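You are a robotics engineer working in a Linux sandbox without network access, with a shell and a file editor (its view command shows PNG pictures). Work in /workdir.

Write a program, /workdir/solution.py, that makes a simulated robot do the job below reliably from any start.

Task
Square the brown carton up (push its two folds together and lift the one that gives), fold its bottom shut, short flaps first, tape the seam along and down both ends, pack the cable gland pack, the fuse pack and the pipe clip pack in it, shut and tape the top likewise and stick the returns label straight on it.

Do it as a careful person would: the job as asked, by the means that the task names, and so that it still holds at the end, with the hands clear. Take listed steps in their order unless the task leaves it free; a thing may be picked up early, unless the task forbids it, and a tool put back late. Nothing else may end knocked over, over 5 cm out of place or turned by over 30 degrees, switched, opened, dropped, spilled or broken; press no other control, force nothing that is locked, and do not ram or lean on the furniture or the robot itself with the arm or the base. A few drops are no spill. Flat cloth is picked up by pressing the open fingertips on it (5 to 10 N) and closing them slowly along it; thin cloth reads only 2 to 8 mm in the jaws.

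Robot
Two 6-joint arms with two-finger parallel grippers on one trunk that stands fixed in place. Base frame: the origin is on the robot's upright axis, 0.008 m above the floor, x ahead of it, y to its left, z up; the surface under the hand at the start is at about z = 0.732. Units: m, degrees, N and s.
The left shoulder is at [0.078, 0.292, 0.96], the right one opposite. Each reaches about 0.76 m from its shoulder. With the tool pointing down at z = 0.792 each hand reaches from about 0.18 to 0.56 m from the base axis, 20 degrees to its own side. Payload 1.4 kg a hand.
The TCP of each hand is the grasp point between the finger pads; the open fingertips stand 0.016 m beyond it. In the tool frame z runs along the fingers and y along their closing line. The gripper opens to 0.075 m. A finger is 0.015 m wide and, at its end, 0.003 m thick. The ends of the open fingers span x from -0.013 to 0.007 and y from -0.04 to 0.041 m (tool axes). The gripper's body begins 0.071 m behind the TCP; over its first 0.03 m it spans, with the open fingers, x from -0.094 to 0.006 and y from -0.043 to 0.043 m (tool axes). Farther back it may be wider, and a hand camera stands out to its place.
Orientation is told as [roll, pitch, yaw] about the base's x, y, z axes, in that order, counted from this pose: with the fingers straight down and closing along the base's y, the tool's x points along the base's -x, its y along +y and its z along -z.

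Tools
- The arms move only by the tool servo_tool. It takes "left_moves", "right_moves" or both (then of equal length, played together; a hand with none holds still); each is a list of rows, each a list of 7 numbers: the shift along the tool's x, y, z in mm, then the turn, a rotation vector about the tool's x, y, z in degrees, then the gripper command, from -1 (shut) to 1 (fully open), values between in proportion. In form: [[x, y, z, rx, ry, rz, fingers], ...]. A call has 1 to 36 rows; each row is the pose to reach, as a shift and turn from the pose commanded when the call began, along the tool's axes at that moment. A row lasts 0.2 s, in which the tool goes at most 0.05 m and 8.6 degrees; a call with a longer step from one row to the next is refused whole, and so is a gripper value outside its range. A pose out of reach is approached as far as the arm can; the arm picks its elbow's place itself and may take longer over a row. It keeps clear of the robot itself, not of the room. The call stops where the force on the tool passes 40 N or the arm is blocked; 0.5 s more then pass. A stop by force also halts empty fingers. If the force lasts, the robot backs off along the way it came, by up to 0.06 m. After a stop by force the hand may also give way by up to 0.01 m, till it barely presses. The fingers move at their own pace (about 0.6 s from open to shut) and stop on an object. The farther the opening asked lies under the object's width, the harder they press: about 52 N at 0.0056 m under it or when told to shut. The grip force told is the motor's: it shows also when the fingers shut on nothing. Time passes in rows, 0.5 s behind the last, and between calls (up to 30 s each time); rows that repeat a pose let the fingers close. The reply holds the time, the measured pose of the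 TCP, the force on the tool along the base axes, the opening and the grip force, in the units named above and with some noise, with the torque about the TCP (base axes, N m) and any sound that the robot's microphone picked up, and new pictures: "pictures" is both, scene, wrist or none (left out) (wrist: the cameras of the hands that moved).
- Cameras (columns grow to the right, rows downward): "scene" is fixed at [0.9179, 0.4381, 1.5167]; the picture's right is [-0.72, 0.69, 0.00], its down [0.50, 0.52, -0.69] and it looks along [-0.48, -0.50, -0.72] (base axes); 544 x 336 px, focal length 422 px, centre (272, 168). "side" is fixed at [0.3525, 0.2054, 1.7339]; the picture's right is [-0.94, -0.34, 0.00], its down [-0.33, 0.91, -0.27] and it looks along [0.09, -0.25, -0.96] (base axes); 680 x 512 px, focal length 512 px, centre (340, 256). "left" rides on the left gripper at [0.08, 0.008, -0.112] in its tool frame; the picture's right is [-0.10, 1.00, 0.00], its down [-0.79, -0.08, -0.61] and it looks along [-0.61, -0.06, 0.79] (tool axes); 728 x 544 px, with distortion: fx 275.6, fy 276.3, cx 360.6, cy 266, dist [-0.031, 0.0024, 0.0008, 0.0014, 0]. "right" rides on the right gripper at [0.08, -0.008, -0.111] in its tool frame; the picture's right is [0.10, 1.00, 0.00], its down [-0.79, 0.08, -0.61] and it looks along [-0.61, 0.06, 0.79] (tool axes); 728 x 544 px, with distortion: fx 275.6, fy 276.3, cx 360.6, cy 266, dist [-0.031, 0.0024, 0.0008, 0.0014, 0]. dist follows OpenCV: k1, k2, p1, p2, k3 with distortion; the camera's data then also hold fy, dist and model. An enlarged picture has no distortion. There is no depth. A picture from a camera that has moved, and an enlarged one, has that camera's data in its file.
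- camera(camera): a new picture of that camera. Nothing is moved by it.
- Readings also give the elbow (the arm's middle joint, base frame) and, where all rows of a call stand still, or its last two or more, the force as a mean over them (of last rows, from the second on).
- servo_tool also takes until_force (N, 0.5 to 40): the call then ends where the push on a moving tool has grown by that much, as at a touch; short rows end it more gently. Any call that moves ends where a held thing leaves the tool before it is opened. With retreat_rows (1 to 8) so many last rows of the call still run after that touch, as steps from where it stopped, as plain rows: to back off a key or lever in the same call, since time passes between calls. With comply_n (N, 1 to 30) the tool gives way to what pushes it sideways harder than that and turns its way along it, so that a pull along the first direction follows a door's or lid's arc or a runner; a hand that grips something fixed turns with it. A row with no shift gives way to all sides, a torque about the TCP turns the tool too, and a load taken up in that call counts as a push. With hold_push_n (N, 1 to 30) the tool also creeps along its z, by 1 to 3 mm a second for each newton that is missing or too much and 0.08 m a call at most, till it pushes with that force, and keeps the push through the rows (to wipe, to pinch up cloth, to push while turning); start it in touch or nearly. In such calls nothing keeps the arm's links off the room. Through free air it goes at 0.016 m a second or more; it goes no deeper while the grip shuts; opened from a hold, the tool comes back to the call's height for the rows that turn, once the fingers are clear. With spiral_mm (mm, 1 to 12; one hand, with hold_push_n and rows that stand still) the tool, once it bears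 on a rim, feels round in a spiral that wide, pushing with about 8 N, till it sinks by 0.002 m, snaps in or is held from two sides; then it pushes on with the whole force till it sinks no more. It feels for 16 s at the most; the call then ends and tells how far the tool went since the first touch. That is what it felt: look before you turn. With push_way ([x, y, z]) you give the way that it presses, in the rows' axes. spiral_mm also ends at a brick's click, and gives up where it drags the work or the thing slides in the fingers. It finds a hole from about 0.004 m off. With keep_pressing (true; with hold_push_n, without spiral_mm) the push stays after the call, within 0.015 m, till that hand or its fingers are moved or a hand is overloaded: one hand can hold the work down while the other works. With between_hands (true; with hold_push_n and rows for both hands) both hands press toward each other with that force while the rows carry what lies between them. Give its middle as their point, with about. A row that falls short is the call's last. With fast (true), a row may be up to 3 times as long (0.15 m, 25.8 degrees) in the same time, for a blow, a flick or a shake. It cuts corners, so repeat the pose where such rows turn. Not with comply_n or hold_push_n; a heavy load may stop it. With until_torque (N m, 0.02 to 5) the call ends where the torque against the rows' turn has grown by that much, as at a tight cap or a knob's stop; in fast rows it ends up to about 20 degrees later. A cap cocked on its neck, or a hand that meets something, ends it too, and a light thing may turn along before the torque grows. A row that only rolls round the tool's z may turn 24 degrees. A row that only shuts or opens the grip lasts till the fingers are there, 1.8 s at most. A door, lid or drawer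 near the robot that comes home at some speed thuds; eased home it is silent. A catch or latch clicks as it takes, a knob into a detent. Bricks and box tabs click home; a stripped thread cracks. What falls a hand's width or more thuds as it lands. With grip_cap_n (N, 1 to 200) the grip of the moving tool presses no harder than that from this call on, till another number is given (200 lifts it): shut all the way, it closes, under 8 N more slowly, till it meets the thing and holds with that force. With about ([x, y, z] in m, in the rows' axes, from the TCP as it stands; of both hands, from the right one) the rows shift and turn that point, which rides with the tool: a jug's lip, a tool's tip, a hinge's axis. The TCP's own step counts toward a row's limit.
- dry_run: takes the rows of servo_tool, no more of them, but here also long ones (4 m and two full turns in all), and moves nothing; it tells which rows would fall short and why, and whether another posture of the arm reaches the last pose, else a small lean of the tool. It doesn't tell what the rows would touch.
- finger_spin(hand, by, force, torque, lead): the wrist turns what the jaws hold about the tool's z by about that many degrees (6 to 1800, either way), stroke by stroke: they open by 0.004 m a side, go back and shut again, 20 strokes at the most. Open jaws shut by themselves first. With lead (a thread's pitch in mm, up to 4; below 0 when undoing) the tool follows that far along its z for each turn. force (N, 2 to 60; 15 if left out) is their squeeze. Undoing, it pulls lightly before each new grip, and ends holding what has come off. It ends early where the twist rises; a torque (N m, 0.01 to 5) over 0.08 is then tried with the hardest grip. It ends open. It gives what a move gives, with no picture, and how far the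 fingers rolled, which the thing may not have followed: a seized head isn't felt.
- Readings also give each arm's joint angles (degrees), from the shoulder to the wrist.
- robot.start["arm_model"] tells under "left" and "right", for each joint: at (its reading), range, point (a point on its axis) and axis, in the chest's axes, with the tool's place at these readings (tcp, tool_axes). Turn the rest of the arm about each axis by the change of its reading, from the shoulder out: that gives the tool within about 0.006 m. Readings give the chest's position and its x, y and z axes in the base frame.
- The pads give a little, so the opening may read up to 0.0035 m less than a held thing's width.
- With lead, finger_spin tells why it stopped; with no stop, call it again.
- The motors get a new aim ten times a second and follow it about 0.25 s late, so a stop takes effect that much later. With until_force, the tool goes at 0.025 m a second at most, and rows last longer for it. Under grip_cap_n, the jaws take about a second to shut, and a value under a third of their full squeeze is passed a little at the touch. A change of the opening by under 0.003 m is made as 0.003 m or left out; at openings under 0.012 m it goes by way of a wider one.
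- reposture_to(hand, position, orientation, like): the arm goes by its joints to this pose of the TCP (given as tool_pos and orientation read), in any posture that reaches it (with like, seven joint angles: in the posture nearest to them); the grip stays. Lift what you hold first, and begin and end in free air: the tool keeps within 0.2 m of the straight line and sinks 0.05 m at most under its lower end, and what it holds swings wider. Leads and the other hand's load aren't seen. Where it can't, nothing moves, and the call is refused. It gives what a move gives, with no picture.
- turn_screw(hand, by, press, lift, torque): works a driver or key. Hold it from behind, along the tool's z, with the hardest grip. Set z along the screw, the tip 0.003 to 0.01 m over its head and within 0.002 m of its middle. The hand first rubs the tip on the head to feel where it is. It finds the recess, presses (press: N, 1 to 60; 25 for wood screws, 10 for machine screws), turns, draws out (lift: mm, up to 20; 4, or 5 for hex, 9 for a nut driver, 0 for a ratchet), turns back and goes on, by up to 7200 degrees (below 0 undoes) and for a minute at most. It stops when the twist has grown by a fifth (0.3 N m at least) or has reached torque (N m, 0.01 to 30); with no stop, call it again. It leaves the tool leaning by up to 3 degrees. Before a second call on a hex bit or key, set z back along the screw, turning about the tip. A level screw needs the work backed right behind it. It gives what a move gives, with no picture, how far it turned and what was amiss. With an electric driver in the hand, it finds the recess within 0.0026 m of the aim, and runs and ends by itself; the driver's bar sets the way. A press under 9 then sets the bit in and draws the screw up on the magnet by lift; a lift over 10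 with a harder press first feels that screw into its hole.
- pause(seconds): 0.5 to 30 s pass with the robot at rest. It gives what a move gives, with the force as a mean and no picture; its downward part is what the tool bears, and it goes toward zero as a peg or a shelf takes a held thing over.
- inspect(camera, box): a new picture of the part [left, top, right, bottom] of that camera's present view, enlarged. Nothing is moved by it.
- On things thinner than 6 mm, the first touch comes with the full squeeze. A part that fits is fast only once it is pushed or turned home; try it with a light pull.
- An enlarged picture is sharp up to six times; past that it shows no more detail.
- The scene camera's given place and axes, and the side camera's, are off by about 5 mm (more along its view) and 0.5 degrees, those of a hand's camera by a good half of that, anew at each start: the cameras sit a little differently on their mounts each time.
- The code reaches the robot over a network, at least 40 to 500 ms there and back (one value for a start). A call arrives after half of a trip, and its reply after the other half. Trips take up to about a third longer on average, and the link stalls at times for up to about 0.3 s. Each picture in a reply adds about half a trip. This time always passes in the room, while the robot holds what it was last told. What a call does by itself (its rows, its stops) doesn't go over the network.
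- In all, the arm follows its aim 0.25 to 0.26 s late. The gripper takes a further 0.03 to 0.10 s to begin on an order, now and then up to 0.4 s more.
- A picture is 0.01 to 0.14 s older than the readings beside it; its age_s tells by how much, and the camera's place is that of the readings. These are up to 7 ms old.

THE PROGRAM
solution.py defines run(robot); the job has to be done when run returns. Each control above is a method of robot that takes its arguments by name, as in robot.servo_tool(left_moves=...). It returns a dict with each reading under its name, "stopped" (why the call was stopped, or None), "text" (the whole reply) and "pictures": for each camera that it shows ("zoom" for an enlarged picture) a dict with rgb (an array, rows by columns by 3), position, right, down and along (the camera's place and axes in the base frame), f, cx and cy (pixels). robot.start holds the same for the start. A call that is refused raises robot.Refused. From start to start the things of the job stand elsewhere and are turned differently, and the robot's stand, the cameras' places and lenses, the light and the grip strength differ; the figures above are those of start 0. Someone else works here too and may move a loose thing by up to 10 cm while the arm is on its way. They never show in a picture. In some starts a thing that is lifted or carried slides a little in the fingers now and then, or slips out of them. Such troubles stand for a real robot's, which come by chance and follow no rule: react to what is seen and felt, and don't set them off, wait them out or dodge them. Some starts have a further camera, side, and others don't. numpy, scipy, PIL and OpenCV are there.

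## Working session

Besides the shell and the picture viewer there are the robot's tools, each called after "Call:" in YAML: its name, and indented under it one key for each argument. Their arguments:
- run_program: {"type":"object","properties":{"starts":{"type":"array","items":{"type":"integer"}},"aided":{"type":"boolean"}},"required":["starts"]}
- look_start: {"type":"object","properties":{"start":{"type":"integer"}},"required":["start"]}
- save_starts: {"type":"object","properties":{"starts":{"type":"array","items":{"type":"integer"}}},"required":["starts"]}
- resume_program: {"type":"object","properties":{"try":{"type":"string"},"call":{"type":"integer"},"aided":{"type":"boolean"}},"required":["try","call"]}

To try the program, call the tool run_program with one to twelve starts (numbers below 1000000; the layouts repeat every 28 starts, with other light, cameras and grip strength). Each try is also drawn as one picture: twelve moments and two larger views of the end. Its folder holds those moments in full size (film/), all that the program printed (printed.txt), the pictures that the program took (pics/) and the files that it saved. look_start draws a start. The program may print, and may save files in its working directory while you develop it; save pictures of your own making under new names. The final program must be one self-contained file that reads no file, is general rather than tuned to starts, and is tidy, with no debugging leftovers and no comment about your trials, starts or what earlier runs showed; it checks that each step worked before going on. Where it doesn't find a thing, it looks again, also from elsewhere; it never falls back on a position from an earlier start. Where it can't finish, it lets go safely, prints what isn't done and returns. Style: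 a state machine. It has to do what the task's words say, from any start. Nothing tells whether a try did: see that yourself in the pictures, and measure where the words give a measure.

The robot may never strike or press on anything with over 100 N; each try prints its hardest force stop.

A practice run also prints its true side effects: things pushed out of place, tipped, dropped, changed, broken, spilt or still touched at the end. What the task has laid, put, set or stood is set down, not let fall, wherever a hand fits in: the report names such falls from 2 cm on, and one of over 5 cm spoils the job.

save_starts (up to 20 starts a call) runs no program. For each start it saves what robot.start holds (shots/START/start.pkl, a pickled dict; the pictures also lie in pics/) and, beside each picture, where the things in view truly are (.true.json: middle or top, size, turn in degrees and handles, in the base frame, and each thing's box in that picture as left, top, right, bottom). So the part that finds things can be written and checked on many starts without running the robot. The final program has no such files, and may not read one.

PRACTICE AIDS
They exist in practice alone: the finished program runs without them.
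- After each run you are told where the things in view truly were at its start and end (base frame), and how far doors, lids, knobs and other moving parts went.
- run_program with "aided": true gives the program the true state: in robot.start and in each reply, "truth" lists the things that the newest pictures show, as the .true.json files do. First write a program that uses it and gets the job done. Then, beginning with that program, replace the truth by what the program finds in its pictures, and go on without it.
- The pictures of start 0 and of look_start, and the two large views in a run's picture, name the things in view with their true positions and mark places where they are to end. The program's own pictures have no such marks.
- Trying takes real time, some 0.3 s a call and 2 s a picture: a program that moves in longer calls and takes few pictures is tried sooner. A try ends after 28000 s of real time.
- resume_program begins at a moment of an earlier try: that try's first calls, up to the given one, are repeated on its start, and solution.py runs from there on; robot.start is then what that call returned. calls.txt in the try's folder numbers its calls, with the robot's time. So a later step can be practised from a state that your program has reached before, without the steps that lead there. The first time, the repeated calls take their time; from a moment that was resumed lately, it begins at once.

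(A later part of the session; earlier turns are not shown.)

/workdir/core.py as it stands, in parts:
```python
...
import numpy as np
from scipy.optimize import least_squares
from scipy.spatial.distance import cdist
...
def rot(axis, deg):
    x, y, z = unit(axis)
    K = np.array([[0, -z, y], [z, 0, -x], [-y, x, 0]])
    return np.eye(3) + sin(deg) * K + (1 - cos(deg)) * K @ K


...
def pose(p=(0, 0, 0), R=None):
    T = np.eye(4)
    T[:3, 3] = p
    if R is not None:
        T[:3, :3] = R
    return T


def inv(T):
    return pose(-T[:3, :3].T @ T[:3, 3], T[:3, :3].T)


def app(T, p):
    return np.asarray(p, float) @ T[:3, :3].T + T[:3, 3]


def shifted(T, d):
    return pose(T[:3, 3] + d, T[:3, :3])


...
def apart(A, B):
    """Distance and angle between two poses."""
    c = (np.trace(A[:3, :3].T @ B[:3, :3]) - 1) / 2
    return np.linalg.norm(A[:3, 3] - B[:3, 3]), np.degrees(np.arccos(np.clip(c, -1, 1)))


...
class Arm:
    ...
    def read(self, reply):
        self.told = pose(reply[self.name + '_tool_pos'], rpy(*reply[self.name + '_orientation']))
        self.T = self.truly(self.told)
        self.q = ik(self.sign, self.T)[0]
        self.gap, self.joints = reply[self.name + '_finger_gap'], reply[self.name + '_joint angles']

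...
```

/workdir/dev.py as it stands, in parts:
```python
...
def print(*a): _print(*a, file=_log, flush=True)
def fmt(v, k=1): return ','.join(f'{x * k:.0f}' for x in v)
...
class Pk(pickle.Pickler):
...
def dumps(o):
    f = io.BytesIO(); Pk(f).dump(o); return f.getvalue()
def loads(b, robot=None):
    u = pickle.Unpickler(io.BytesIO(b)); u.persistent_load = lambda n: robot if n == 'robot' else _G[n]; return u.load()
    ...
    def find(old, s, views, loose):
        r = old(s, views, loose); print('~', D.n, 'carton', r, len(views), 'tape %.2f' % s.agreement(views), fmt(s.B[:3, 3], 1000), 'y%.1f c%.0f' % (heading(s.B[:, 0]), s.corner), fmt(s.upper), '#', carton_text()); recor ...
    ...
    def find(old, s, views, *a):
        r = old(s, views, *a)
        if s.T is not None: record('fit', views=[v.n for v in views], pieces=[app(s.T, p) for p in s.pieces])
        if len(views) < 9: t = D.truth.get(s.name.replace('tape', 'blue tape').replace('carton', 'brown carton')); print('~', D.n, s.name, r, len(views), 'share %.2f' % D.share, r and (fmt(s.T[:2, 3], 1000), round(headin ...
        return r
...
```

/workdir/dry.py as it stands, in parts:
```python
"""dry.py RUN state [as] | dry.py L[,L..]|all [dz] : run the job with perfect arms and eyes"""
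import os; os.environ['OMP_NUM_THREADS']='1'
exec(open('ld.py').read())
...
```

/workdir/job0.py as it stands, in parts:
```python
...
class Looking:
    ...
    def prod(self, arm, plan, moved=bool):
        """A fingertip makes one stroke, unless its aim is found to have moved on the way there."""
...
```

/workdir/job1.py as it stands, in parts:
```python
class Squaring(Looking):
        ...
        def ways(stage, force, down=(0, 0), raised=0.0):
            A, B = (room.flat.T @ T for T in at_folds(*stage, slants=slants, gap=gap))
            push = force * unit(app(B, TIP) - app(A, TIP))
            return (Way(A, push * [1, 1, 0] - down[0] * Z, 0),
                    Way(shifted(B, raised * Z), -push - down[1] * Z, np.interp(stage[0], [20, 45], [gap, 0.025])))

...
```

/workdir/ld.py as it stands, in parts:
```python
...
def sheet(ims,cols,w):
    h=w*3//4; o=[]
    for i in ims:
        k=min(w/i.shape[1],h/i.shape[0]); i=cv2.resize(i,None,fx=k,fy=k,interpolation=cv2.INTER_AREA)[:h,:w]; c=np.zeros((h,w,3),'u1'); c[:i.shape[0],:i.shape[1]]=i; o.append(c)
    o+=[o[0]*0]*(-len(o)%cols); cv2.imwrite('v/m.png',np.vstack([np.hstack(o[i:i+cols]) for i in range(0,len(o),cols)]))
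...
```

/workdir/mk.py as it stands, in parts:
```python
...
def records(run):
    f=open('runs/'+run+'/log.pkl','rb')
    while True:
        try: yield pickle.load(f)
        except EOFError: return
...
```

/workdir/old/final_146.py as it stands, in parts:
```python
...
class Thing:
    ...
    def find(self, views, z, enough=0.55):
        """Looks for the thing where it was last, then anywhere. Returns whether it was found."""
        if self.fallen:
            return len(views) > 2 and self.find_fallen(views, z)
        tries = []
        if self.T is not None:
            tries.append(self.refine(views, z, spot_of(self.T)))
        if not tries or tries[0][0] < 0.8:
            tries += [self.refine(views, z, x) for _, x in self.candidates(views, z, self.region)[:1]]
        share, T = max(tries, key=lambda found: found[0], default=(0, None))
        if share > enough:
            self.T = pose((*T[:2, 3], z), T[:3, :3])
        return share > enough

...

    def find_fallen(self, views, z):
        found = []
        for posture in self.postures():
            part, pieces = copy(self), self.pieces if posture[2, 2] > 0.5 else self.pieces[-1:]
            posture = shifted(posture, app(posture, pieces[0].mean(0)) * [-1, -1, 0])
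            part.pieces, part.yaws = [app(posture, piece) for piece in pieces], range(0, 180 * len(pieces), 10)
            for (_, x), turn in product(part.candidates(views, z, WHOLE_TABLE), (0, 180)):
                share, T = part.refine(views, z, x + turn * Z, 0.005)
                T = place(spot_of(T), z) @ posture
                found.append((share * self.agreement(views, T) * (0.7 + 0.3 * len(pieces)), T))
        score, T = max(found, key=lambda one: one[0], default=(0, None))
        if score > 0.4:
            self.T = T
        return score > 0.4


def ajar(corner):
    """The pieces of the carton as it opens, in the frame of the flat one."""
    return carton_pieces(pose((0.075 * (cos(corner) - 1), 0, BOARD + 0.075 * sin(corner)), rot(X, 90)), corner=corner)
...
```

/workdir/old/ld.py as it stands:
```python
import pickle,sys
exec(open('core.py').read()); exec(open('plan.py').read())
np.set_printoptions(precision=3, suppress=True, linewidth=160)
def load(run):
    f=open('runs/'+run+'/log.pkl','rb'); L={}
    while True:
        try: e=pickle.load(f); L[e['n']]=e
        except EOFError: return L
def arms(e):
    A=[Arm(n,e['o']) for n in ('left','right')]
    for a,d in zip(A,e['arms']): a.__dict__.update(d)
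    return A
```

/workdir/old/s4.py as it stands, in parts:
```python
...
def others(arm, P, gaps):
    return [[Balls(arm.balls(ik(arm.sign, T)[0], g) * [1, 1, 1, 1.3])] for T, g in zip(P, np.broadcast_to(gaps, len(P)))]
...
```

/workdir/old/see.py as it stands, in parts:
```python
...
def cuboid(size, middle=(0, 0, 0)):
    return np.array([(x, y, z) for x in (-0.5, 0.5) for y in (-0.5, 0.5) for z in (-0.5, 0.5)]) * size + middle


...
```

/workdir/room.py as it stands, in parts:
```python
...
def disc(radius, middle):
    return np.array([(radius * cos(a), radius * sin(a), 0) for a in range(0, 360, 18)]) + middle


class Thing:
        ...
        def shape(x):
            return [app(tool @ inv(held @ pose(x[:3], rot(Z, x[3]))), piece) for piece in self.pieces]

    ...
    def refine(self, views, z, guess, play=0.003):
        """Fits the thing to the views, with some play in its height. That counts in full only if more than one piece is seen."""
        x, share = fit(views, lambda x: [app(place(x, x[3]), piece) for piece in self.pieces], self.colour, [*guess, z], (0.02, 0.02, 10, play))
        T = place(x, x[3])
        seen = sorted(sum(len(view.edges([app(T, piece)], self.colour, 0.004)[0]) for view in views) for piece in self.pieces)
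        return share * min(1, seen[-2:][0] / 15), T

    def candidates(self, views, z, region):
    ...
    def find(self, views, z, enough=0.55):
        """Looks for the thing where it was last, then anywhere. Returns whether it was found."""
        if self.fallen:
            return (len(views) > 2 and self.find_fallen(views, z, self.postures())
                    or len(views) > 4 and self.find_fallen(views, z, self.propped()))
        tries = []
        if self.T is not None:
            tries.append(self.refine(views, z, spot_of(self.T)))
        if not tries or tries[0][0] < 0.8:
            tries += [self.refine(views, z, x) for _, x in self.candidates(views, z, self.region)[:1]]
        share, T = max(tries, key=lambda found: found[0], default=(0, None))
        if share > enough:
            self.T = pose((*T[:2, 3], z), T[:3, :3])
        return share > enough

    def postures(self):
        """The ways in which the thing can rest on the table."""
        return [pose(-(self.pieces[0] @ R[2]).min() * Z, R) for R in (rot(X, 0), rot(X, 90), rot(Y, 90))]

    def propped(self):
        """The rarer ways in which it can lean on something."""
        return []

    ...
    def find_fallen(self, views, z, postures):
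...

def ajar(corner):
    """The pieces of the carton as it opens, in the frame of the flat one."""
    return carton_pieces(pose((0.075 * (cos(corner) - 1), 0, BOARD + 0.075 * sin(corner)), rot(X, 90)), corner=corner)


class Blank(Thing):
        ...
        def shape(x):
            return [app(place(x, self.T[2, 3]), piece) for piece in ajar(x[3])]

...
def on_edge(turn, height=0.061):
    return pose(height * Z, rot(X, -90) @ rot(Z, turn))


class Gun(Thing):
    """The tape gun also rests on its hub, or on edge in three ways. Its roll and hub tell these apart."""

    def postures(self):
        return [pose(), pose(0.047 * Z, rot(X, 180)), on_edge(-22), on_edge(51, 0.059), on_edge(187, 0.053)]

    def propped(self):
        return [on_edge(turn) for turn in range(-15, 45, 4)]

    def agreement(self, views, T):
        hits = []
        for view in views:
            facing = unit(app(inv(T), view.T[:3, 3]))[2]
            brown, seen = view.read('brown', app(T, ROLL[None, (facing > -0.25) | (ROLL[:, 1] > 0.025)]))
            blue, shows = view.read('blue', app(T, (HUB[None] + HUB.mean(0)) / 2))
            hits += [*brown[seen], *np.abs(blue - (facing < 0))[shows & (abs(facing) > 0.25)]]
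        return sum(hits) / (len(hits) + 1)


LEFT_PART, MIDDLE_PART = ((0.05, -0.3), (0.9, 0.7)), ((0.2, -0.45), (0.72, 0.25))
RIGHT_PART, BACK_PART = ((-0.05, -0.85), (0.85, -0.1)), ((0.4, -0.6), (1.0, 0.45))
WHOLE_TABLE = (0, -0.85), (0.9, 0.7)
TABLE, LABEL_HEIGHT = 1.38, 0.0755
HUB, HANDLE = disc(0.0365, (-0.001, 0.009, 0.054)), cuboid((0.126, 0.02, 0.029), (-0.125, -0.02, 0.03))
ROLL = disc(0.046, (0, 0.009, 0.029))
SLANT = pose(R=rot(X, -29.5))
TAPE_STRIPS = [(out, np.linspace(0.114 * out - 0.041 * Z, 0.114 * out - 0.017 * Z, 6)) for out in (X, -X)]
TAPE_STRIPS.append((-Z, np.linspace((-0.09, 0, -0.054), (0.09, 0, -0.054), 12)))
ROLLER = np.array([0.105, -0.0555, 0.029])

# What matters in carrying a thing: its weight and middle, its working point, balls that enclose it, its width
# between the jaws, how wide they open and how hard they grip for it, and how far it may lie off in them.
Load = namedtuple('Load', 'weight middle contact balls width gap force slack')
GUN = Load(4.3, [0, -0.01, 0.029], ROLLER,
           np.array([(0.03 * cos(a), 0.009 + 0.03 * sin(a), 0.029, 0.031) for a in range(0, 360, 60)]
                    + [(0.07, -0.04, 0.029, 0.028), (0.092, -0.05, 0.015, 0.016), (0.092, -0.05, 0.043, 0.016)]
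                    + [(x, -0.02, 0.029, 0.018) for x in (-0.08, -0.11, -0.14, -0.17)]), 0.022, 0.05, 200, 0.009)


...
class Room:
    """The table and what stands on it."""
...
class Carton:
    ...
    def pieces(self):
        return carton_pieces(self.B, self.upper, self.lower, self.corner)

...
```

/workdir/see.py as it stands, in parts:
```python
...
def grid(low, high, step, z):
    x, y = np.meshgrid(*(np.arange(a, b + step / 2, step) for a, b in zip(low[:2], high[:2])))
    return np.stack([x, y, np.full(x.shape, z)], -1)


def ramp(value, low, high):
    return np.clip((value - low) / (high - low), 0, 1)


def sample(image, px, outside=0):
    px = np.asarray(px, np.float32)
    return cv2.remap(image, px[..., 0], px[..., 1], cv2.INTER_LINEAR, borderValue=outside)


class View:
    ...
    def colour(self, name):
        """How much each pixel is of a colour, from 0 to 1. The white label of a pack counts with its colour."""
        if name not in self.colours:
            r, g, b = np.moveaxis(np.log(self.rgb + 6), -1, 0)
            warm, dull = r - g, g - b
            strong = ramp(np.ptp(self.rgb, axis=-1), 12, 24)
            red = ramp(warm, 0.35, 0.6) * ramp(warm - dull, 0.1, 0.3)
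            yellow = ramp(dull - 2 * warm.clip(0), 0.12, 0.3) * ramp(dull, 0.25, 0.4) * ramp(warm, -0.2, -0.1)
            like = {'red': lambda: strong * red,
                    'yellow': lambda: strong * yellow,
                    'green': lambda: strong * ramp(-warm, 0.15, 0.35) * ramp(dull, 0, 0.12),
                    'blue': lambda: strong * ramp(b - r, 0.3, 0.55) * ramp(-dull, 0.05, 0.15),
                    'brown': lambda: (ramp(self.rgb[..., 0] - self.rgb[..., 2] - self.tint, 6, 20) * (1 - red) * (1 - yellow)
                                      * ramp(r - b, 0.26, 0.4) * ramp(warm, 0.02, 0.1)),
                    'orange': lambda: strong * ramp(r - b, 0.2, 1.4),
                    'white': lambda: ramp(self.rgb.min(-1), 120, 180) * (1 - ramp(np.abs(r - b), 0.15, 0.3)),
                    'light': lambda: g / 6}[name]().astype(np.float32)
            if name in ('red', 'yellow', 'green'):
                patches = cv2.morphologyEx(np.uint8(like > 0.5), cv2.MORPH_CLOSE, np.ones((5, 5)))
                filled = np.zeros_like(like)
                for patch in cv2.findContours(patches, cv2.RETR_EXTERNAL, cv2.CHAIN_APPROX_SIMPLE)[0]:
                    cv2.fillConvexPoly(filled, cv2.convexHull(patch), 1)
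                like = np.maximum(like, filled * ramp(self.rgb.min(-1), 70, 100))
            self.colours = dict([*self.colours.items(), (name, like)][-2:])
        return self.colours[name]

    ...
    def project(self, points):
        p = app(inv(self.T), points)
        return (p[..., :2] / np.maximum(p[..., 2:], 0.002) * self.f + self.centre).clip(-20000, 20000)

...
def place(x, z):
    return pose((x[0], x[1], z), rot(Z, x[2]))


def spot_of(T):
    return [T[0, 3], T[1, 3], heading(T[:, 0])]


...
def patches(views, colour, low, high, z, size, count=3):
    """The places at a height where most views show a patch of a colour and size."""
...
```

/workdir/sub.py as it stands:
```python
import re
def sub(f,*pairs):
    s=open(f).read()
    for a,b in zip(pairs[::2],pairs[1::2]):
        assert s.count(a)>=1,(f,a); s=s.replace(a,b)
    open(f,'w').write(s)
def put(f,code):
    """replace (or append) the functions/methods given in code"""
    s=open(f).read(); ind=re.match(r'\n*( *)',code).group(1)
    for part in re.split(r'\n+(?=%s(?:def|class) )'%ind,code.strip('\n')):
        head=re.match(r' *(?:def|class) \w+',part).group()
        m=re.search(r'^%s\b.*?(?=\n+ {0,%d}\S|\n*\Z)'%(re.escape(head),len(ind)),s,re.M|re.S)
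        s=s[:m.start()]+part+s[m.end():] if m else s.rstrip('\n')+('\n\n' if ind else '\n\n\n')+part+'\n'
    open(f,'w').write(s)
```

```bash
cd /workdir && cat > gd.py <<'EOF'
"""collect fallen-gun cases"""
exec(open('ld.py').read())
import re,os
cases=[]
for f in sorted(glob.glob('runs/1[2-9]*/log.txt')):
    L=open(f).read(); run=f.split('/')[1]
    ns=[(int(m[1]),m[2],int(m[3])) for m in re.finditer(r'~ (\d+) tape gun (True|False) (\d+)',L)]
    want=[]
    for i,(n,ok,k) in enumerate(ns):
        if k==3 and i>=2 and ns[i-1][1:]==('False',2) and ns[i-2][1:]==('False',1): want.append([ns[i-2][0],ns[i-1][0],n])
    if not want or not os.path.exists('runs/%s/log.pkl'%run): continue
    R=[(k,n,b) for k,n,b in mk.records(run) if k=='state' or k=='view' and any(n in w for w in want)]
    z=loads([b for k,n,b in R if k=='state'][-1])['job'].room.z
    for w in want:
        es=[loads(b) for k,n,b in R if k=='view' and n in w]
        t=es[-1]['truth'].get('blue tape gun')
        cases.append(dict(run=run,n=w[-1],z=z,views=[e['view'] for e in es],truth=t))
        print(run,w,t and (np.round(t['centre'],3),t['yaw'],t['tilt']))
print(t)
open('guns.pkl','wb').write(dumps(cases))
EOF
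python3 gd.py
```

```text
122_start75 [722, 724, 726] (array([ 0.44 , -0.515,  0.876]), 31.0, 16)
122_start75 [739, 741, 743] (array([ 0.396, -0.529,  0.879]), 24.0, 52)
122_start75 [756, 758, 760] (array([ 0.397, -0.528,  0.878]), 25.0, 52)
122_start75 [786, 788, 790] (array([ 0.364, -0.211,  0.784]), 130.0, 90)
122_start75 [796, 798, 800] (array([ 0.392, -0.186,  0.784]), 131.0, 90)
122_start75 [806, 808, 810] (array([ 0.415, -0.161,  0.784]), 127.0, 90)
122_start75 [816, 818, 820] (array([ 0.439, -0.141,  0.784]), 122.0, 90)
122_start75 [825, 827, 829] (array([ 0.439, -0.141,  0.784]), 122.0, 90)
122_start75 [839, 841, 843] (array([ 0.46 , -0.125,  0.784]), 116.0, 90)
122_start75 [849, 851, 853] (array([ 0.484, -0.112,  0.784]), 112.0, 90)
122_start75 [859, 861, 863] (array([ 0.508, -0.098,  0.784]), 117.0, 90)
122_start75 [868, 870, 872] (array([ 0.508, -0.098,  0.784]), 117.0, 90)
122_start75 [878, 880, 882] (array([ 0.526, -0.089,  0.784]), 120.0, 90)
122_start75 [888, 890, 892] (array([ 0.484, -0.129,  0.784]), 141.0, 90)
122_start75 [898, 900, 902] (array([ 0.481, -0.129,  0.784]), 137.0, 90)
122_start75 [908, 910, 912] (array([ 0.497, -0.113,  0.788]), 127.0, 65)
122_start75 [923, 925, 927] (array([ 0.497, -0.113,  0.788]), 127.0, 65)
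122_start75 [932, 934, 936] (array([ 0.497, -0.113,  0.788]), 127.0, 65)
122_start75 [941, 943, 945] (array([ 0.497, -0.113,  0.788]), 127.0, 65)
122_start75 [956, 958, 960] (array([ 0.497, -0.113,  0.788]), 127.0, 65)
122_start75 [974, 976, 978] (array([ 0.512, -0.093,  0.763]), 122.0, 0)
122_start75 [983, 985, 987] (array([ 0.512, -0.093,  0.763]), 122.0, 0)
123_start75 [694, 696, 698] (array([ 0.364, -0.577,  0.809]), -164.0, 39)
123_start75 [711, 713, 715] (array([ 0.36 , -0.585,  0.814]), -150.0, 31)
123_start75 [728, 730, 732] (array([ 0.38 , -0.571,  0.806]), -149.0, 29)
123_start75 [757, 759, 761] (array([ 0.239, -0.616,  0.818]), 146.0, 61)
123_start75 [774, 776, 778] (array([ 0.239, -0.616,  0.818]), 146.0, 61)
123_start75 [791, 793, 795] (array([ 0.239, -0.616,  0.818]), 146.0, 61)
123_start75 [808, 810, 812] (array([ 0.239, -0.616,  0.818]), 146.0, 61)
123_start75 [832, 834, 836] (array([ 0.239, -0.616,  0.818]), 146.0, 61)
123_start75 [849, 851, 853] (array([ 0.239, -0.616,  0.818]), 146.0, 61)
123_start75 [866, 868, 870] (array([ 0.239, -0.616,  0.818]), 146.0, 61)
123_start75 [883, 885, 887] (array([ 0.239, -0.616,  0.818]), 146.0, 61)
123_start75 [911, 913, 915] (array([ 0.239, -0.616,  0.818]), 146.0, 61)
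123_start75 [928, 930, 932] (array([ 0.239, -0.616,  0.818]), 146.0, 61)
123_start75 [945, 947, 949] (array([ 0.239, -0.616,  0.818]), 146.0, 61)
123_start75 [962, 964, 966] (array([ 0.239, -0.616,  0.818]), 146.0, 61)
125_start78 [250, 252, 254] (array([ 0.603, -0.371,  0.788]), 130.0, 90)
125_start78 [259, 261, 263] (array([ 0.603, -0.371,  0.788]), 130.0, 90)
125_start78 [268, 270, 272] (array([ 0.603, -0.371,  0.788]), 130.0, 90)
126_start78 [239, 241, 243] (array([ 0.596, -0.547,  0.766]), -160.0, 176)
126_start78 [271, 273, 275] (array([ 0.538, -0.629,  0.788]), 164.0, 90)
126_start78 [277, 279, 281] (array([ 0.538, -0.629,  0.788]), 164.0, 90)
126_start78 [287, 289, 291] (array([ 0.551, -0.592,  0.788]), 149.0, 90)
126_start78 [297, 299, 301] (array([ 0.616, -0.51 ,  0.767]), 136.0, 0)
127_start78 [252, 254, 256] (array([ 0.68 , -0.544,  0.788]), 125.0, 90)
127_start78 [264, 266, 268] (array([ 0.785, -0.479,  0.767]), 110.0, 0)
128_start78 [236, 238, 240] (array([ 0.757, -0.493,  0.767]), 117.0, 0)
129_start78 [236, 238, 240] (array([ 0.607, -0.259,  0.767]), 161.0, 0)
129_start78 [246, 248, 250] (array([ 0.611, -0.4  ,  0.767]), -143.0, 0)
129_start78 [291, 293, 295] (array([ 0.702, -0.447,  0.767]), 98.0, 0)
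129_start78 [301, 303, 305] (array([ 0.549, -0.455,  0.767]), 120.0, 0)
129_start78 [348, 350, 352] (array([ 0.469, -0.449,  0.766]), 149.0, 174)
129_start78 [364, 366, 368] (array([ 0.504, -0.47 ,  0.766]), 149.0, 176)
129_start78 [378, 380, 382] (array([ 0.538, -0.486,  0.766]), 149.0, 176)
129_start78 [394, 396, 398] (array([ 0.571, -0.502,  0.766]), 150.0, 176)
129_start78 [412, 414, 416] (array([ 0.583, -0.507,  0.766]), 153.0, 176)
129_start78 [430, 432, 434] (array([ 0.611, -0.52 ,  0.766]), 153.0, 176)
129_start78 [445, 447, 449] (array([ 0.611, -0.52 ,  0.766]), 153.0, 176)
129_start78 [463, 465, 467] (array([ 0.449, -0.476,  0.767]), 151.0, 180)
129_start78 [478, 480, 482] (array([ 0.482, -0.494,  0.766]), 153.0, 176)
129_start78 [496, 498, 500] (array([ 0.513, -0.509,  0.766]), 154.0, 176)
129_start78 [514, 516, 518] (array([ 0.548, -0.526,  0.766]), 156.0, 176)
129_start78 [531, 533, 535] (array([ 0.548, -0.526,  0.766]), 156.0, 176)
130_start78 [418, 420, 422] (array([ 0.636, -0.541,  0.788]), 134.0, 90)
130_start78 [429, 431, 433] (array([ 0.728, -0.456,  0.767]), 113.0, 0)
130_start78 [439, 441, 443] (array([ 0.56 , -0.461,  0.767]), 117.0, 0)
130_start78 [479, 481, 483] (array([ 0.721, -0.374,  0.792]), 113.0, 66)
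130_start78 [494, 496, 498] (array([ 0.734, -0.37 ,  0.792]), 116.0, 62)
130_start78 [508, 510, 512] (array([ 0.754, -0.36 ,  0.791]), 121.0, 56)
130_start78 [526, 528, 530] (array([ 0.773, -0.333,  0.767]), 148.0, 0)
130_start78 [536, 538, 540] (array([ 0.668, -0.463,  0.767]), 172.0, 0)
130_start78 [546, 548, 550] (array([ 0.485, -0.45 ,  0.767]), 172.0, 0)
130_start78 [590, 592, 594] (array([ 0.673, -0.503,  0.788]), 127.0, 90)
130_start78 [601, 603, 605] (array([ 0.758, -0.445,  0.767]), 107.0, 0)
130_start78 [611, 613, 615] (array([ 0.593, -0.452,  0.767]), 116.0, 0)
130_start78 [621, 623, 625] (array([ 0.456, -0.465,  0.767]), 125.0, 0)
131_start78 [265, 267, 269] (array([ 0.674, -0.533,  0.788]), 130.0, 90)
131_start78 [278, 280, 282] (array([ 0.768, -0.462,  0.767]), 114.0, 0)
131_start78 [288, 290, 292] (array([ 0.604, -0.464,  0.767]), 116.0, 0)
131_start78 [298, 300, 302] (array([ 0.424, -0.471,  0.767]), 117.0, 0)
131_start78 [338, 340, 342] (array([ 0.677, -0.576,  0.766]), 168.0, 176)
131_start78 [348, 350, 352] (array([ 0.524, -0.49 ,  0.767]), 169.0, 180)
131_start78 [359, 361, 363] (array([ 0.524, -0.49 ,  0.767]), 169.0, 180)
131_start78 [368, 370, 372] (array([ 0.524, -0.49 ,  0.767]), 169.0, 180)
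132_start78 [381, 383, 385] (array([ 0.466, -0.489,  0.767]), 49.0, 0)
132_start78 [398, 400, 402] (array([ 0.466, -0.489,  0.767]), 49.0, 0)
132_start78 [415, 417, 419] (array([ 0.466, -0.489,  0.767]), 49.0, 0)
132_start78 [473, 475, 477] (array([ 0.466, -0.489,  0.767]), 49.0, 0)
132_start78 [490, 492, 494] (array([ 0.466, -0.489,  0.767]), 49.0, 0)
132_start78 [507, 509, 511] (array([ 0.466, -0.489,  0.767]), 49.0, 0)
133_start78 [342, 344, 346] (array([ 0.396, -0.435,  0.825]), 148.0, 90)
133_start78 [355, 357, 359] (array([ 0.426, -0.392,  0.825]), 135.0, 90)
133_start78 [365, 367, 369] (array([ 0.511, -0.286,  0.767]), -177.0, 0)
134_start83 [283, 285, 287] (array([ 0.552, -0.394,  0.76 ]), 151.0, 0)
136_start83 [292, 294, 296] (array([ 0.568, -0.364,  0.76 ]), 175.0, 0)
136_start83 [309, 311, 313] (array([ 0.568, -0.364,  0.76 ]), 175.0, 0)
148_start417 [300, 302, 304] (array([ 0.656, -0.36 ,  0.807]), 124.0, 90)
148_start417 [317, 319, 321] (array([ 0.656, -0.36 ,  0.807]), 124.0, 90)
148_start417 [330, 332, 334] (array([ 0.656, -0.36 ,  0.807]), 124.0, 90)
156_start417 [303, 305, 307] (array([ 0.656, -0.36 ,  0.807]), 124.0, 90)
156_start417 [333, 335, 337] (array([ 0.325, -0.489,  0.761]), 38.0, 0)
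157_start420 [656, 658, 660] (array([ 0.367, -0.465,  0.774]), 41.0, 0)
163_start433 [288, 290, 292] (array([ 0.516, -0.439,  0.766]), 88.0, 0)
163_start434 [304, 306, 308] (array([ 0.66 , -0.385,  0.78 ]), 100.0, 90)
163_start434 [324, 326, 328] (array([ 0.658, -0.491,  0.759]), 113.0, 0)
163_start434 [336, 338, 340] (array([ 0.476, -0.476,  0.759]), 114.0, 0)
163_start436 [180, 182, 184] (array([ 0.533, -0.595,  0.773]), 31.0, 0)
163_start437 [138, 140, 142] (array([ 0.607, -0.516,  0.775]), 87.0, 0)
163_start437 [150, 152, 154] (array([ 0.44 , -0.479,  0.775]), 105.0, 0)
163_start475 [327, 329, 331] (array([ 0.635, -0.322,  0.794]), -179.0, 90)
163_start475 [340, 342, 344] (array([ 0.635, -0.322,  0.794]), -179.0, 90)
163_start475 [354, 356, 358] (array([ 0.635, -0.322,  0.794]), -179.0, 90)
163_start475 [367, 369, 371] (array([ 0.635, -0.322,  0.794]), -179.0, 90)
163_start475 [378, 380, 382] (array([ 0.635, -0.322,  0.794]), -179.0, 90)
163_start475 [389, 391, 393] (array([ 0.635, -0.322,  0.794]), -179.0, 90)
163_start475 [399, 401, 403] (array([ 0.634, -0.32 ,  0.794]), 167.0, 90)
163_start475 [414, 416, 418] (array([ 0.64 , -0.292,  0.798]), 162.0, 64)
163_start475 [423, 425, 427] (array([ 0.64 , -0.292,  0.798]), 162.0, 64)
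163_start475 [438, 440, 442] (array([ 0.628, -0.258,  0.761]), 155.0, 0)
163_start475 [450, 452, 454] (array([ 0.515, -0.397,  0.761]), 156.0, 0)
165_start440 [266, 268, 270] (array([ 0.686, -0.372,  0.784]), 150.0, 90)
165_start440 [276, 278, 280] (array([ 0.684, -0.376,  0.784]), 152.0, 90)
165_start440 [286, 288, 290] (array([ 0.688, -0.376,  0.784]), 159.0, 90)
165_start440 [297, 299, 301] (array([ 0.685, -0.381,  0.784]), 160.0, 90)
165_start440 [308, 310, 312] (array([ 0.734, -0.273,  0.764]), 138.0, 0)
165_start440 [320, 322, 324] (array([ 0.586, -0.385,  0.764]), 139.0, 0)
165_start440 [845, 847, 849] (array([ 0.587, -0.417,  0.764]), 47.0, 0)
165_start440 [868, 870, 872] (array([ 0.637, -0.387,  0.764]), 17.0, 0)
165_start443 [150, 152, 154] (array([ 0.492, -0.446,  0.775]), 25.0, 0)
174_start453 [277, 279, 281] (array([ 0.66 , -0.333,  0.764]), 103.0, 0)
174_start453 [289, 291, 293] (array([ 0.507, -0.436,  0.764]), 103.0, 0)
174_start453 [362, 364, 366] (array([ 0.666, -0.276,  0.794]), -153.0, 90)
174_start453 [372, 374, 376] (array([ 0.619, -0.201,  0.764]), -149.0, 0)
174_start453 [384, 386, 388] (array([ 0.57 , -0.4  ,  0.764]), -152.0, 0)
174_start454 [302, 304, 306] (array([ 0.305, -0.458,  0.777]), 59.0, 0)
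174_start454 [1044, 1046, 1048] (array([ 0.285, -0.483,  0.777]), 38.0, 0)
174_start456 [54, 56, 58] (array([ 0.2  , -0.581,  0.772]), -39.0, 0)
176_start458 [359, 361, 363] (array([ 0.708, -0.438,  0.772]), 55.0, 0)
176_start458 [371, 373, 375] (array([ 0.525, -0.468,  0.772]), 53.0, 0)
179_start466 [148, 150, 152] (array([ 0.445, -0.571,  0.772]), 22.0, 0)
185_start495 [654, 656, 658] (array([ 0.478, -0.424,  0.773]), 64.0, 0)
189_start505 [358, 360, 362] (array([ 0.591, -0.443,  0.768]), 56.0, 0)
189_start506 [625, 627, 629] (array([ 0.65 , -0.27 ,  0.773]), -123.0, 175)
189_start506 [642, 644, 646] (array([ 0.668, -0.272,  0.773]), -115.0, 176)
189_start506 [659, 661, 663] (array([ 0.685, -0.271,  0.773]), -108.0, 176)
189_start506 [671, 673, 675] (array([ 0.524, -0.324,  0.773]), -107.0, 176)
189_start506 [681, 683, 685] (array([ 0.524, -0.324,  0.773]), -107.0, 176)
189_start506 [692, 694, 696] (array([ 0.524, -0.324,  0.773]), -107.0, 176)
189_start508 [708, 710, 712] (array([ 0.457, -0.528,  0.769]), 40.0, 0)
{'name': 'blue tape gun', 'centre': [0.457, -0.528, 0.769], 'size': [0.307, 0.125, 0.058], 'yaw': 40.0, 'tilt': 0, 'foot_top_z': [0.74, 0.798], 'handles': [[0.397, -0.601, 0.769]]}
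```

```bash
cd /workdir && cat > gr.py <<'EOF'
exec(open('ld.py').read())
C=loads(open('guns.pkl','rb').read())
ims=[]
for run,n,zs in (('129_start78',368,0.0),('131_start78',363,0.0),('189_start508',712,0.054)):
    c=[c for c in C if c['run']==run and c['n']==n][0]
    g=Room().gun; g.fallen=True; print(g.find(c['views'],c['z']), g.T.round(3).tolist())
    P=grid((-0.2,-0.1),(0.15,0.08),0.0007,zs)
    for v in c['views'][:3]:
        im=sample(v.rgb,v.project(app(g.T,P))).clip(0,255).astype('u1')[...,::-1].copy()
        for x in np.arange(-0.2,0.15,0.05): cv2.line(im,(int((x+.2)/.0007),0),(int((x+.2)/.0007),999),(0,255,0) if abs(x)<1e-6 else (0,120,0),1)
        for y in np.arange(-0.1,0.08,0.05): cv2.line(im,(0,int((y+.1)/.0007)),(999,int((y+.1)/.0007)),(0,255,0) if abs(y)<1e-6 else (0,120,0),1)
        ims.append(im); print(app(inv(g.T),v.T[:3,3]))
cv2.imwrite('v/m.png',np.vstack([np.hstack(ims[i:i+3]) for i in (0,3,6)]))
EOF
python3 gr.py
```

```text
True [[-0.846, 0.534, 0.0, 0.472], [0.534, 0.846, 0.0, -0.446], [0.0, 0.0, -1.0, 0.787], [0.0, 0.0, 0.0, 1.0]]
[ 0.2   -0.022 -0.209]
[ 0.106 -0.14  -0.319]
[-0.03  -0.144 -0.182]
True [[-0.984, 0.175, 0.0, 0.487], [0.175, 0.984, 0.0, -0.483], [0.0, 0.0, -1.0, 0.787], [0.0, 0.0, 0.0, 1.0]]
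[ 0.216  0.033 -0.26 ]
[ 0.086  0.172 -0.287]
[ 0.015 -0.027 -0.238]
True [[0.774, -0.633, 0.0, 0.486], [0.633, 0.774, 0.0, -0.507], [0.0, 0.0, 1.0, 0.741], [0.0, 0.0, 0.0, 1.0]]
[-0.079  0.277  0.369]
[-0.043  0.164  0.247]
[-0.257  0.002  0.228]
```

View /workdir/v/m.png

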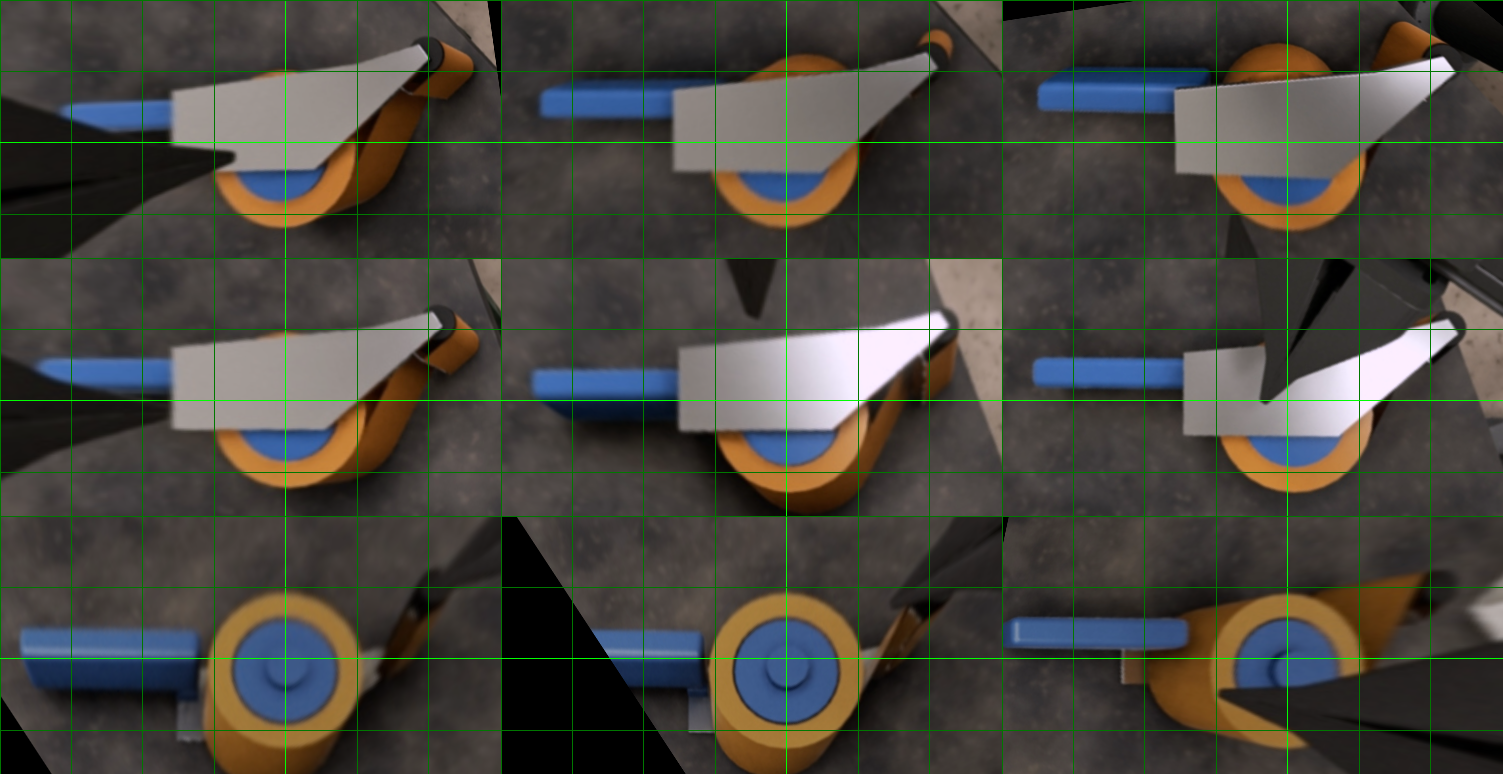

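```bash
cd /workdir && cp room.py old/room_189.py && cp see.py old/see_189.py && head -20 core.py && grep -n "ROLL\b" *.py | grep -v "^solution\|^t\|^x" | cut -c1-170; python3 - <<'EOF'
from sub import *
s=open('room.py').read()
a=s.index("    def postures(self):\n        \"\"\"The ways in which the thing"); b=s.index("def ajar(corner)")
s=s[:a]+'''    def find_fallen(self, views, z):
        score, T = max(self.fallen_poses(views, z), key=lambda found: found[0], default=(0, None))
        if score > 0.4:
            self.T = T
        return score > 0.4

    def fallen_poses(self, views, z):
        """Poses in which the thing may rest on one of its faces, anywhere on the table, and how well they suit the views."""
        for R in (rot(X, 0), rot(X, 90), rot(Y, 90)):
            part, corners = copy(self), self.pieces[0] @ R.T
            posture = pose(-np.r_[corners.mean(0)[:2], corners[:, 2].min()], R)
            part.pieces = [app(posture, self.pieces[0])]
            for _, x in part.candidates(views, z, WHOLE_TABLE):
                share, T = part.refine(views, z, x, 0.005)
                yield share, place(spot_of(T), z) @ posture


'''+s[b:]
a=s.index("class Gun(Thing):"); b=s.index("LEFT_PART, MIDDLE_PART")
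s=s[:a]+'''class Gun(Thing):
    """The tape gun also rests on its hub, or on edge in three ways. More rarely it is propped up by something."""

    def fallen_poses(self, views, z):
        postures = [pose(), pose(0.056 * Z, rot(X, 180)), on_edge(-22), on_edge(51, 0.059), on_edge(187, 0.053)]
        postures += [on_edge(turn) for turn in range(-12, 45, 9) if len(views) > 4]
        shown = [np.select([view.hidden > 0, view.colour('blue') > 0.5, view.colour('orange') > 0.55], [0, BLUE, TAPE], PLAIN)[::3, ::3]
                 for view in views]

        def unlike(x, posture):
            """How little the blue and the tape in the pictures coincide with where they would show."""
            pairs = [4 * painted(view, place(x / [100, 100, 0.2], z) @ posture) + image for view, image in zip(views, shown)]
            counts = sum(np.bincount(pair.ravel(), minlength=16) for pair in pairs).reshape(4, 4)[1:, 1:]
            both = counts.diagonal()
            return 1 - np.sqrt(np.prod((both + 1)[:2] / (counts.sum(0) + counts.sum(1) - both + 20)[:2]))

        guesses = []
        for posture in postures:
            roll = app(posture, ROLL.mean(0))
            tries = [(np.array([*100 * spot[:2], 0.2 * yaw]), shifted(posture, roll * [-1, -1, 0]))
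                     for spot in patches(views, 'tape', *WHOLE_TABLE, z + roll[2], 0.1) for yaw in range(0, 360, 12)]
            guesses += sorted(tries, key=lambda guess: unlike(*guess))[:2]
        for x, posture in guesses:
            best = minimize(unlike, x, posture, 'Nelder-Mead', tol=0.05, options={'initial_simplex': x + 2 * np.eye(4, 3)})
            yield 1 - best.fun, place(best.x / [100, 100, 0.2], z) @ posture


def painted(view, T):
    """A small picture of what would show of the gun at a pose, and of its surroundings."""
    image, eye = np.zeros_like(view.hidden[::3, ::3]), app(inv(T), view.T[:3, 3]) - ROLL.mean(0)
    for corners, paint, _ in GUN_PARTS[:1] + sorted(GUN_PARTS[1:], key=lambda part: part[2] @ eye):
        cv2.fillConvexPoly(image, cv2.convexHull(np.int32(view.project(app(T, corners)) * 8 / 3)), paint, shift=3)
    return image


'''+s[b:]
s=s.replace('''            return (len(views) > 2 and self.find_fallen(views, z, self.postures())
                    or len(views) > 4 and self.find_fallen(views, z, self.propped()))
''','''            return len(views) > 2 and self.find_fallen(views, z)
''')
s=s.replace('''ROLLER = np.array([0.105, -0.0555, 0.029])
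''','''ROLLER = np.array([0.105, -0.0555, 0.029])

# The space round the gun and its parts: their corners, their paint, and the side from which they cover the others.
BLUE, TAPE, PLAIN = 1, 2, 3
GUN_PARTS = [(cuboid((0.42, 0.22, 0.14), (-0.03, 0, 0.029)), PLAIN, None),
             (np.array([(-0.082, -0.035, 0), (-0.082, 0.021, 0), (0.03, 0.021, 0), (0.112, -0.058, 0)]), PLAIN, -20 * Z),
             (HUB - 0.05 * Z, BLUE, -10 * Z), (HUB, BLUE, 10 * Z), (HANDLE, BLUE, -X)]
GUN_PARTS += [(np.vstack([outline - 0.024 * Z, outline + 0.024 * Z]), TAPE, 0 * X)
              for outline in (disc(0.053, ROLL.mean(0)), disc(0.01, ROLLER), np.array([(0.045, 0.037, 0.029), ROLLER - 0.012 * X]))]
''')
open('room.py','w').write(s)
sub('see.py',"""                    'white':""","""                    'tape': lambda: strong * ramp(r - b, 0.8, 1),
                    'white':""")
sub('room.py',"view.colour('orange') > 0.55","view.colour('tape') > 0.3")
sub('core.py',"import least_squares","import least_squares, minimize")
EOF
cat > gt.py <<'EOF'
import os; os.environ['OMP_NUM_THREADS']='1'
exec(open('ld.py').read())
from multiprocessing import Pool
C=loads(open('guns.pkl','rb').read())
def one(i):
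    c=C[i]; g=Room().gun; g.fallen=True; t0=time.time()
    F=sorted(g.fallen_poses(c['views'],c['z']),key=lambda f:-f[0])
    t=c['truth']
    if not F: return '%d %s %d NONE tilt %d'%(i,c['run'],c['n'],t['tilt']),1
    s,T=F[0]; e=app(T,g.middle)-t['centre']; tilt=np.degrees(np.arccos(T[2,2].clip(-1,1)))
    s2=max([f[0] for f in F if apart(f[1],T)[1]>20],default=0)
    bad=np.linalg.norm(e[:2])>0.012 or abs(tilt-t['tilt'])>10 or s<0.55 or s2>s-0.1
    return '%d %s %d s %.2f next %.2f e %s tilt %.0f/%d %.1fs'%(i,c['run'].replace('start',''),c['n'],s,s2,fmt(e,1000),tilt,t['tilt'],time.time()-t0),bad
R=Pool(os.cpu_count()).map(one,[i for i,c in enumerate(C) if not c['run'].startswith('123') and c['truth']['centre'][2]<0.85])
for r,bad in R:
    if bad or '506' in r: print(r)
print(len(R),sum(b for r,b in R), np.percentile([float(r.split()[4]) for r,b in R if not b],[0,10,50,90]))
EOF
time python3 gt.py
```

```text
"""Squares a carton up, folds and tapes its bottom, packs it, folds and tapes its top and labels it.

The job is a state machine (class Job, at the end). Each state moves, then checks by sight or feel that it has
worked, and raises a Setback if not. Before it come the geometry, the soft arms, the planning of hand poses,
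the fitting of shapes to pictures and the plans for each step. Units are metres, degrees and newtons.
"""
import re
from collections import Counter, namedtuple
from contextlib import suppress
from copy import copy
from itertools import cycle, product

import cv2
import numpy as np
from scipy.optimize import least_squares
from scipy.spatial.distance import cdist
from scipy.spatial.transform import Rotation

X, Y, Z = np.eye(3)
DOWN = np.diag([-1.0, 1.0, -1.0])
job9.py:86:        if thing is self.room.gun and spacing(thing.T, ROLL - 0.09 * Z, around[1:]) < 0:
room.py:142:            brown, seen = view.read('brown', app(T, ROLL[None, (facing > -0.25) | (ROLL[:, 1] > 0.025)]))
room.py:153:ROLL = disc(0.046, (0, 0.009, 0.029))Shell command timed out.
Tool interaction exceeded 880.0 seconds.
```

```bash

```

```text
(no output)
```

```bash
cd /workdir && pkill -f gt.py; nproc; free -g | head -2; cat > gt1.py <<'EOF'
import os; os.environ['OMP_NUM_THREADS']='1'
exec(open('ld.py').read())
C=loads(open('guns.pkl','rb').read())
os.makedirs('gun',exist_ok=True)
for i,c in enumerate(C):
    if not c['run'].startswith('123') and c['truth']['centre'][2]<0.85: open('gun/%03d.pkl'%i,'wb').write(dumps(c))
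c=C[-2]; g=Room().gun; t0=time.time()
for s,T in g.fallen_poses(c['views'],c['z']): print(round(s,2),app(T,g.middle),T[2,2].round(1),round(time.time()-t0,1))
EOF
timeout 200 python3 gt1.py
```

```text
2
               total        used        free      shared  buff/cache   available
Mem:               3           0           3           0           0           3
0.33 [ 0.521 -0.323  0.772] 1.0 0.5
0.33 [ 0.52  -0.323  0.772] 1.0 0.5
0.77 [ 0.528 -0.328  0.77 ] -1.0 0.5
0.1 [ 0.508 -0.413  0.77 ] -1.0 0.6
0.28 [ 0.509 -0.324  0.793] 0.0 0.6
0.21 [ 0.476 -0.401  0.793] 0.0 0.7
0.19 [ 0.472 -0.399  0.834] 0.0 0.8
0.19 [ 0.471 -0.397  0.834] 0.0 0.8
0.27 [ 0.517 -0.321  0.789] 0.0 0.9
0.27 [ 0.528 -0.33   0.789] 0.0 0.9
```

```bash
cd /workdir && python3 - <<'EOF'
s=open('gt.py').read()
s=s.replace("C=loads(open('guns.pkl','rb').read())\n","").replace("c=C[i];","c=loads(open('gun/%03d.pkl'%i,'rb').read());")
s=s.replace("R=Pool(os.cpu_count()).map(one,[i for i,c in enumerate(C) if not c['run'].startswith('123') and c['truth']['centre'][2]<0.85])","R=list(map(one,[int(f[4:7]) for f in sorted(glob.glob('gun/*'))]))")
open('gt.py','w').write(s)
EOF
time timeout 500 python3 gt.py
```

```text
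15 122_75 912 s 0.20 next 0.16 e 18,90,-8 tilt 90/65 1.0s
16 122_75 927 s 0.44 next 0.38 e 2,-7,-4 tilt 90/65 1.1s
17 122_75 936 s 0.47 next 0.45 e -6,-2,-24 tilt 0/65 1.1s
18 122_75 945 s 0.18 next 0.18 e 24,87,-8 tilt 90/65 1.0s
19 122_75 960 s 0.43 next 0.34 e 2,-5,-4 tilt 90/65 1.0s
50 129_78 295 s 0.32 next 0.26 e -16,-3,-0 tilt 180/0 1.0s
52 129_78 352 s 0.26 next 0.21 e 2,4,3 tilt 0/174 1.0s
53 129_78 368 s 0.30 next 0.26 e -1,-0,3 tilt 0/176 1.0s
57 129_78 434 s 0.24 next 0.19 e 5,9,19 tilt 90/176 0.9s
60 129_78 482 s 0.30 next 0.25 e 1,4,3 tilt 0/176 0.9s
67 130_78 483 s 0.62 next 0.46 e -2,-3,-3 tilt 90/66 1.0s
68 130_78 498 s 0.56 next 0.41 e 2,1,-3 tilt 90/62 0.9s
69 130_78 512 s 0.49 next 0.38 e 2,-1,-2 tilt 90/56 0.8s
82 131_78 352 s 0.32 next 0.24 e -3,9,2 tilt 0/180 0.8s
83 131_78 363 s 0.30 next 0.24 e -2,6,2 tilt 0/180 1.0s
85 132_78 385 s 0.13 next 0.13 e 288,747,-0 tilt 180/0 1.0s
86 132_78 402 s 0.13 next 0.06 e 311,756,-0 tilt 180/0 0.8s
87 132_78 419 s 0.14 next 0.13 e 319,748,-0 tilt 180/0 0.9s
88 132_78 477 s 0.07 next 0.07 e 357,581,18 tilt 90/0 0.8s
89 132_78 494 s 0.14 next 0.07 e 310,764,-0 tilt 180/0 0.9s
90 132_78 511 s 0.14 next 0.07 e 310,751,-0 tilt 180/0 0.9s
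97 148_417 304 s 0.48 next 0.48 e -26,-8,18 tilt 90/90 0.9s
98 148_417 321 s 0.48 next 0.48 e 4,8,-23 tilt 90/90 1.0s
99 148_417 334 s 0.35 next 0.30 e -17,7,18 tilt 90/90 1.0s
100 156_417 307 s 0.46 next 0.30 e 6,12,-23 tilt 90/90 1.0s
103 163_433 292 s 0.44 next 0.28 e 4,-2,2 tilt 0/0 1.0s
106 163_434 340 s 0.35 next 0.24 e -2,-5,1 tilt 0/0 0.9s
110 163_475 331 s 0.35 next 0.30 e 7,-5,-16 tilt 90/90 0.9s
111 163_475 344 s 0.32 next 0.23 e 7,-2,-16 tilt 90/90 0.9s
112 163_475 358 s 0.50 next 0.32 e 0,5,-16 tilt 90/90 0.9s
113 163_475 371 s 0.50 next 0.29 e -1,3,-16 tilt 90/90 0.8s
114 163_475 382 s 0.51 next 0.31 e -1,4,-16 tilt 90/90 0.9s
115 163_475 393 s 0.50 next 0.33 e -0,4,-16 tilt 90/90 0.9s
116 163_475 403 s 0.38 next 0.25 e 6,-2,-16 tilt 90/90 0.9s
117 163_475 418 s 0.44 next 0.42 e 19,13,-41 tilt 0/64 1.1s
118 163_475 427 s 0.43 next 0.40 e 10,13,-20 tilt 90/64 1.0s
123 165_440 290 s 0.66 next 0.39 e -13,1,4 tilt 90/90 0.9s
124 165_440 301 s 0.65 next 0.39 e -14,1,4 tilt 90/90 0.9s
125 165_440 312 s 0.75 next 0.26 e -12,0,4 tilt 0/0 0.9s
132 174_453 366 s 0.38 next 0.24 e 4,5,-7 tilt 90/90 1.0s
133 174_453 376 s 0.44 next 0.29 e 0,6,2 tilt 0/0 0.9s
137 174_456 58 s 0.31 next 0.29 e 17,-73,25 tilt 90/0 1.1s
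139 176_458 375 s 0.47 next 0.42 e -5,-6,2 tilt 0/0 1.1s
143 189_506 629 s 0.65 next 0.27 e 12,-5,-3 tilt 180/175 0.9s
144 189_506 646 s 0.65 next 0.30 e 8,-3,-3 tilt 180/176 1.0s
145 189_506 663 s 0.59 next 0.30 e 11,-3,-3 tilt 180/176 0.9s
146 189_506 675 s 0.79 next 0.44 e 4,-4,-3 tilt 180/176 0.9s
147 189_506 685 s 0.77 next 0.42 e 4,-4,-3 tilt 180/176 0.9s
148 189_506 696 s 0.77 next 0.33 e 4,-4,-3 tilt 180/176 0.9s
132 44 [0.57  0.627 0.745 0.83 ]
real	2m7.287s
user	2m5.979s
sys	0m1.228s
```

```bash
cd /workdir && cat > gv.py <<'EOF'
exec(open('ld.py').read())
ims=[]
for i in map(int,sys.argv[1:]):
    c=loads(open('gun/%03d.pkl'%i,'rb').read()); g=Room().gun
    s,T=max(g.fallen_poses(c['views'],c['z']),key=lambda f:f[0])
    print(i,c['truth']['centre'],c['truth']['yaw'],[p.round(2) for p in patches(c['views'],'tape',*WHOLE_TABLE,c['z']+0.029,0.1)])
    for v in c['views']:
        im=(v.rgb*(1-0.5*v.hidden[...,None]*[0,1,0])).clip(0,255).astype('u1')[...,::-1].copy()
        P=cv2.resize(painted(v,T),im.shape[1::-1],interpolation=0)
        for k,col in ((1,(255,255,0)),(2,(0,255,0))): cv2.drawContours(im,cv2.findContours(np.uint8(P==k),1,1)[0],-1,col,2)
        cv2.drawContours(im,cv2.findContours(np.uint8(v.colour('tape')>0.3),1,1)[0],-1,(0,0,255),1)
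        ims.append(im)
sheet(ims,6,300)
EOF
timeout 200 python3 gv.py 50 53 82 85 103 106 133 137 139 112
```

```text
50 [0.702, -0.447, 0.767] 98.0 [array([ 0.64, -0.39,  0.77]), array([ 0.7 , -0.32,  0.77]), array([0.61, 0.57, 0.77])]
53 [0.504, -0.47, 0.766] 149.0 [array([ 0.47, -0.4 ,  0.77]), array([ 0.72, -0.11,  0.77]), array([0.45, 0.67, 0.77])]
82 [0.524, -0.49, 0.767] 169.0 [array([ 0.46, -0.44,  0.77])]
85 [0.466, -0.489, 0.767] 49.0 [array([0.82, 0.12, 0.77]), array([ 0.69, -0.11,  0.77]), array([0.76, 0.18, 0.77])]
103 [0.516, -0.439, 0.766] 88.0 [array([0.9 , 0.26, 0.77]), array([ 0.5 , -0.36,  0.77]), array([0.84, 0.32, 0.77])]
106 [0.476, -0.476, 0.759] 114.0 [array([ 0.43, -0.4 ,  0.76])]
133 [0.619, -0.201, 0.764] -149.0 [array([ 0.56, -0.26,  0.77]), array([ 0.85, -0.33,  0.77])]
137 [0.2, -0.581, 0.772] -39.0 [array([0.36, 0.07, 0.78]), array([ 0.5 , -0.02,  0.78]), array([ 0.54, -0.4 ,  0.78])]
139 [0.525, -0.468, 0.772] 53.0 [array([ 0.51, -0.4 ,  0.77]), array([0.88, 0.12, 0.77]), array([ 0.9 , -0.4 ,  0.77])]
112 [0.635, -0.322, 0.794] -179.0 [array([ 0.57, -0.3 ,  0.76]), array([ 0.63, -0.24,  0.76]), array([ 0.65, -0.05,  0.76])]
```

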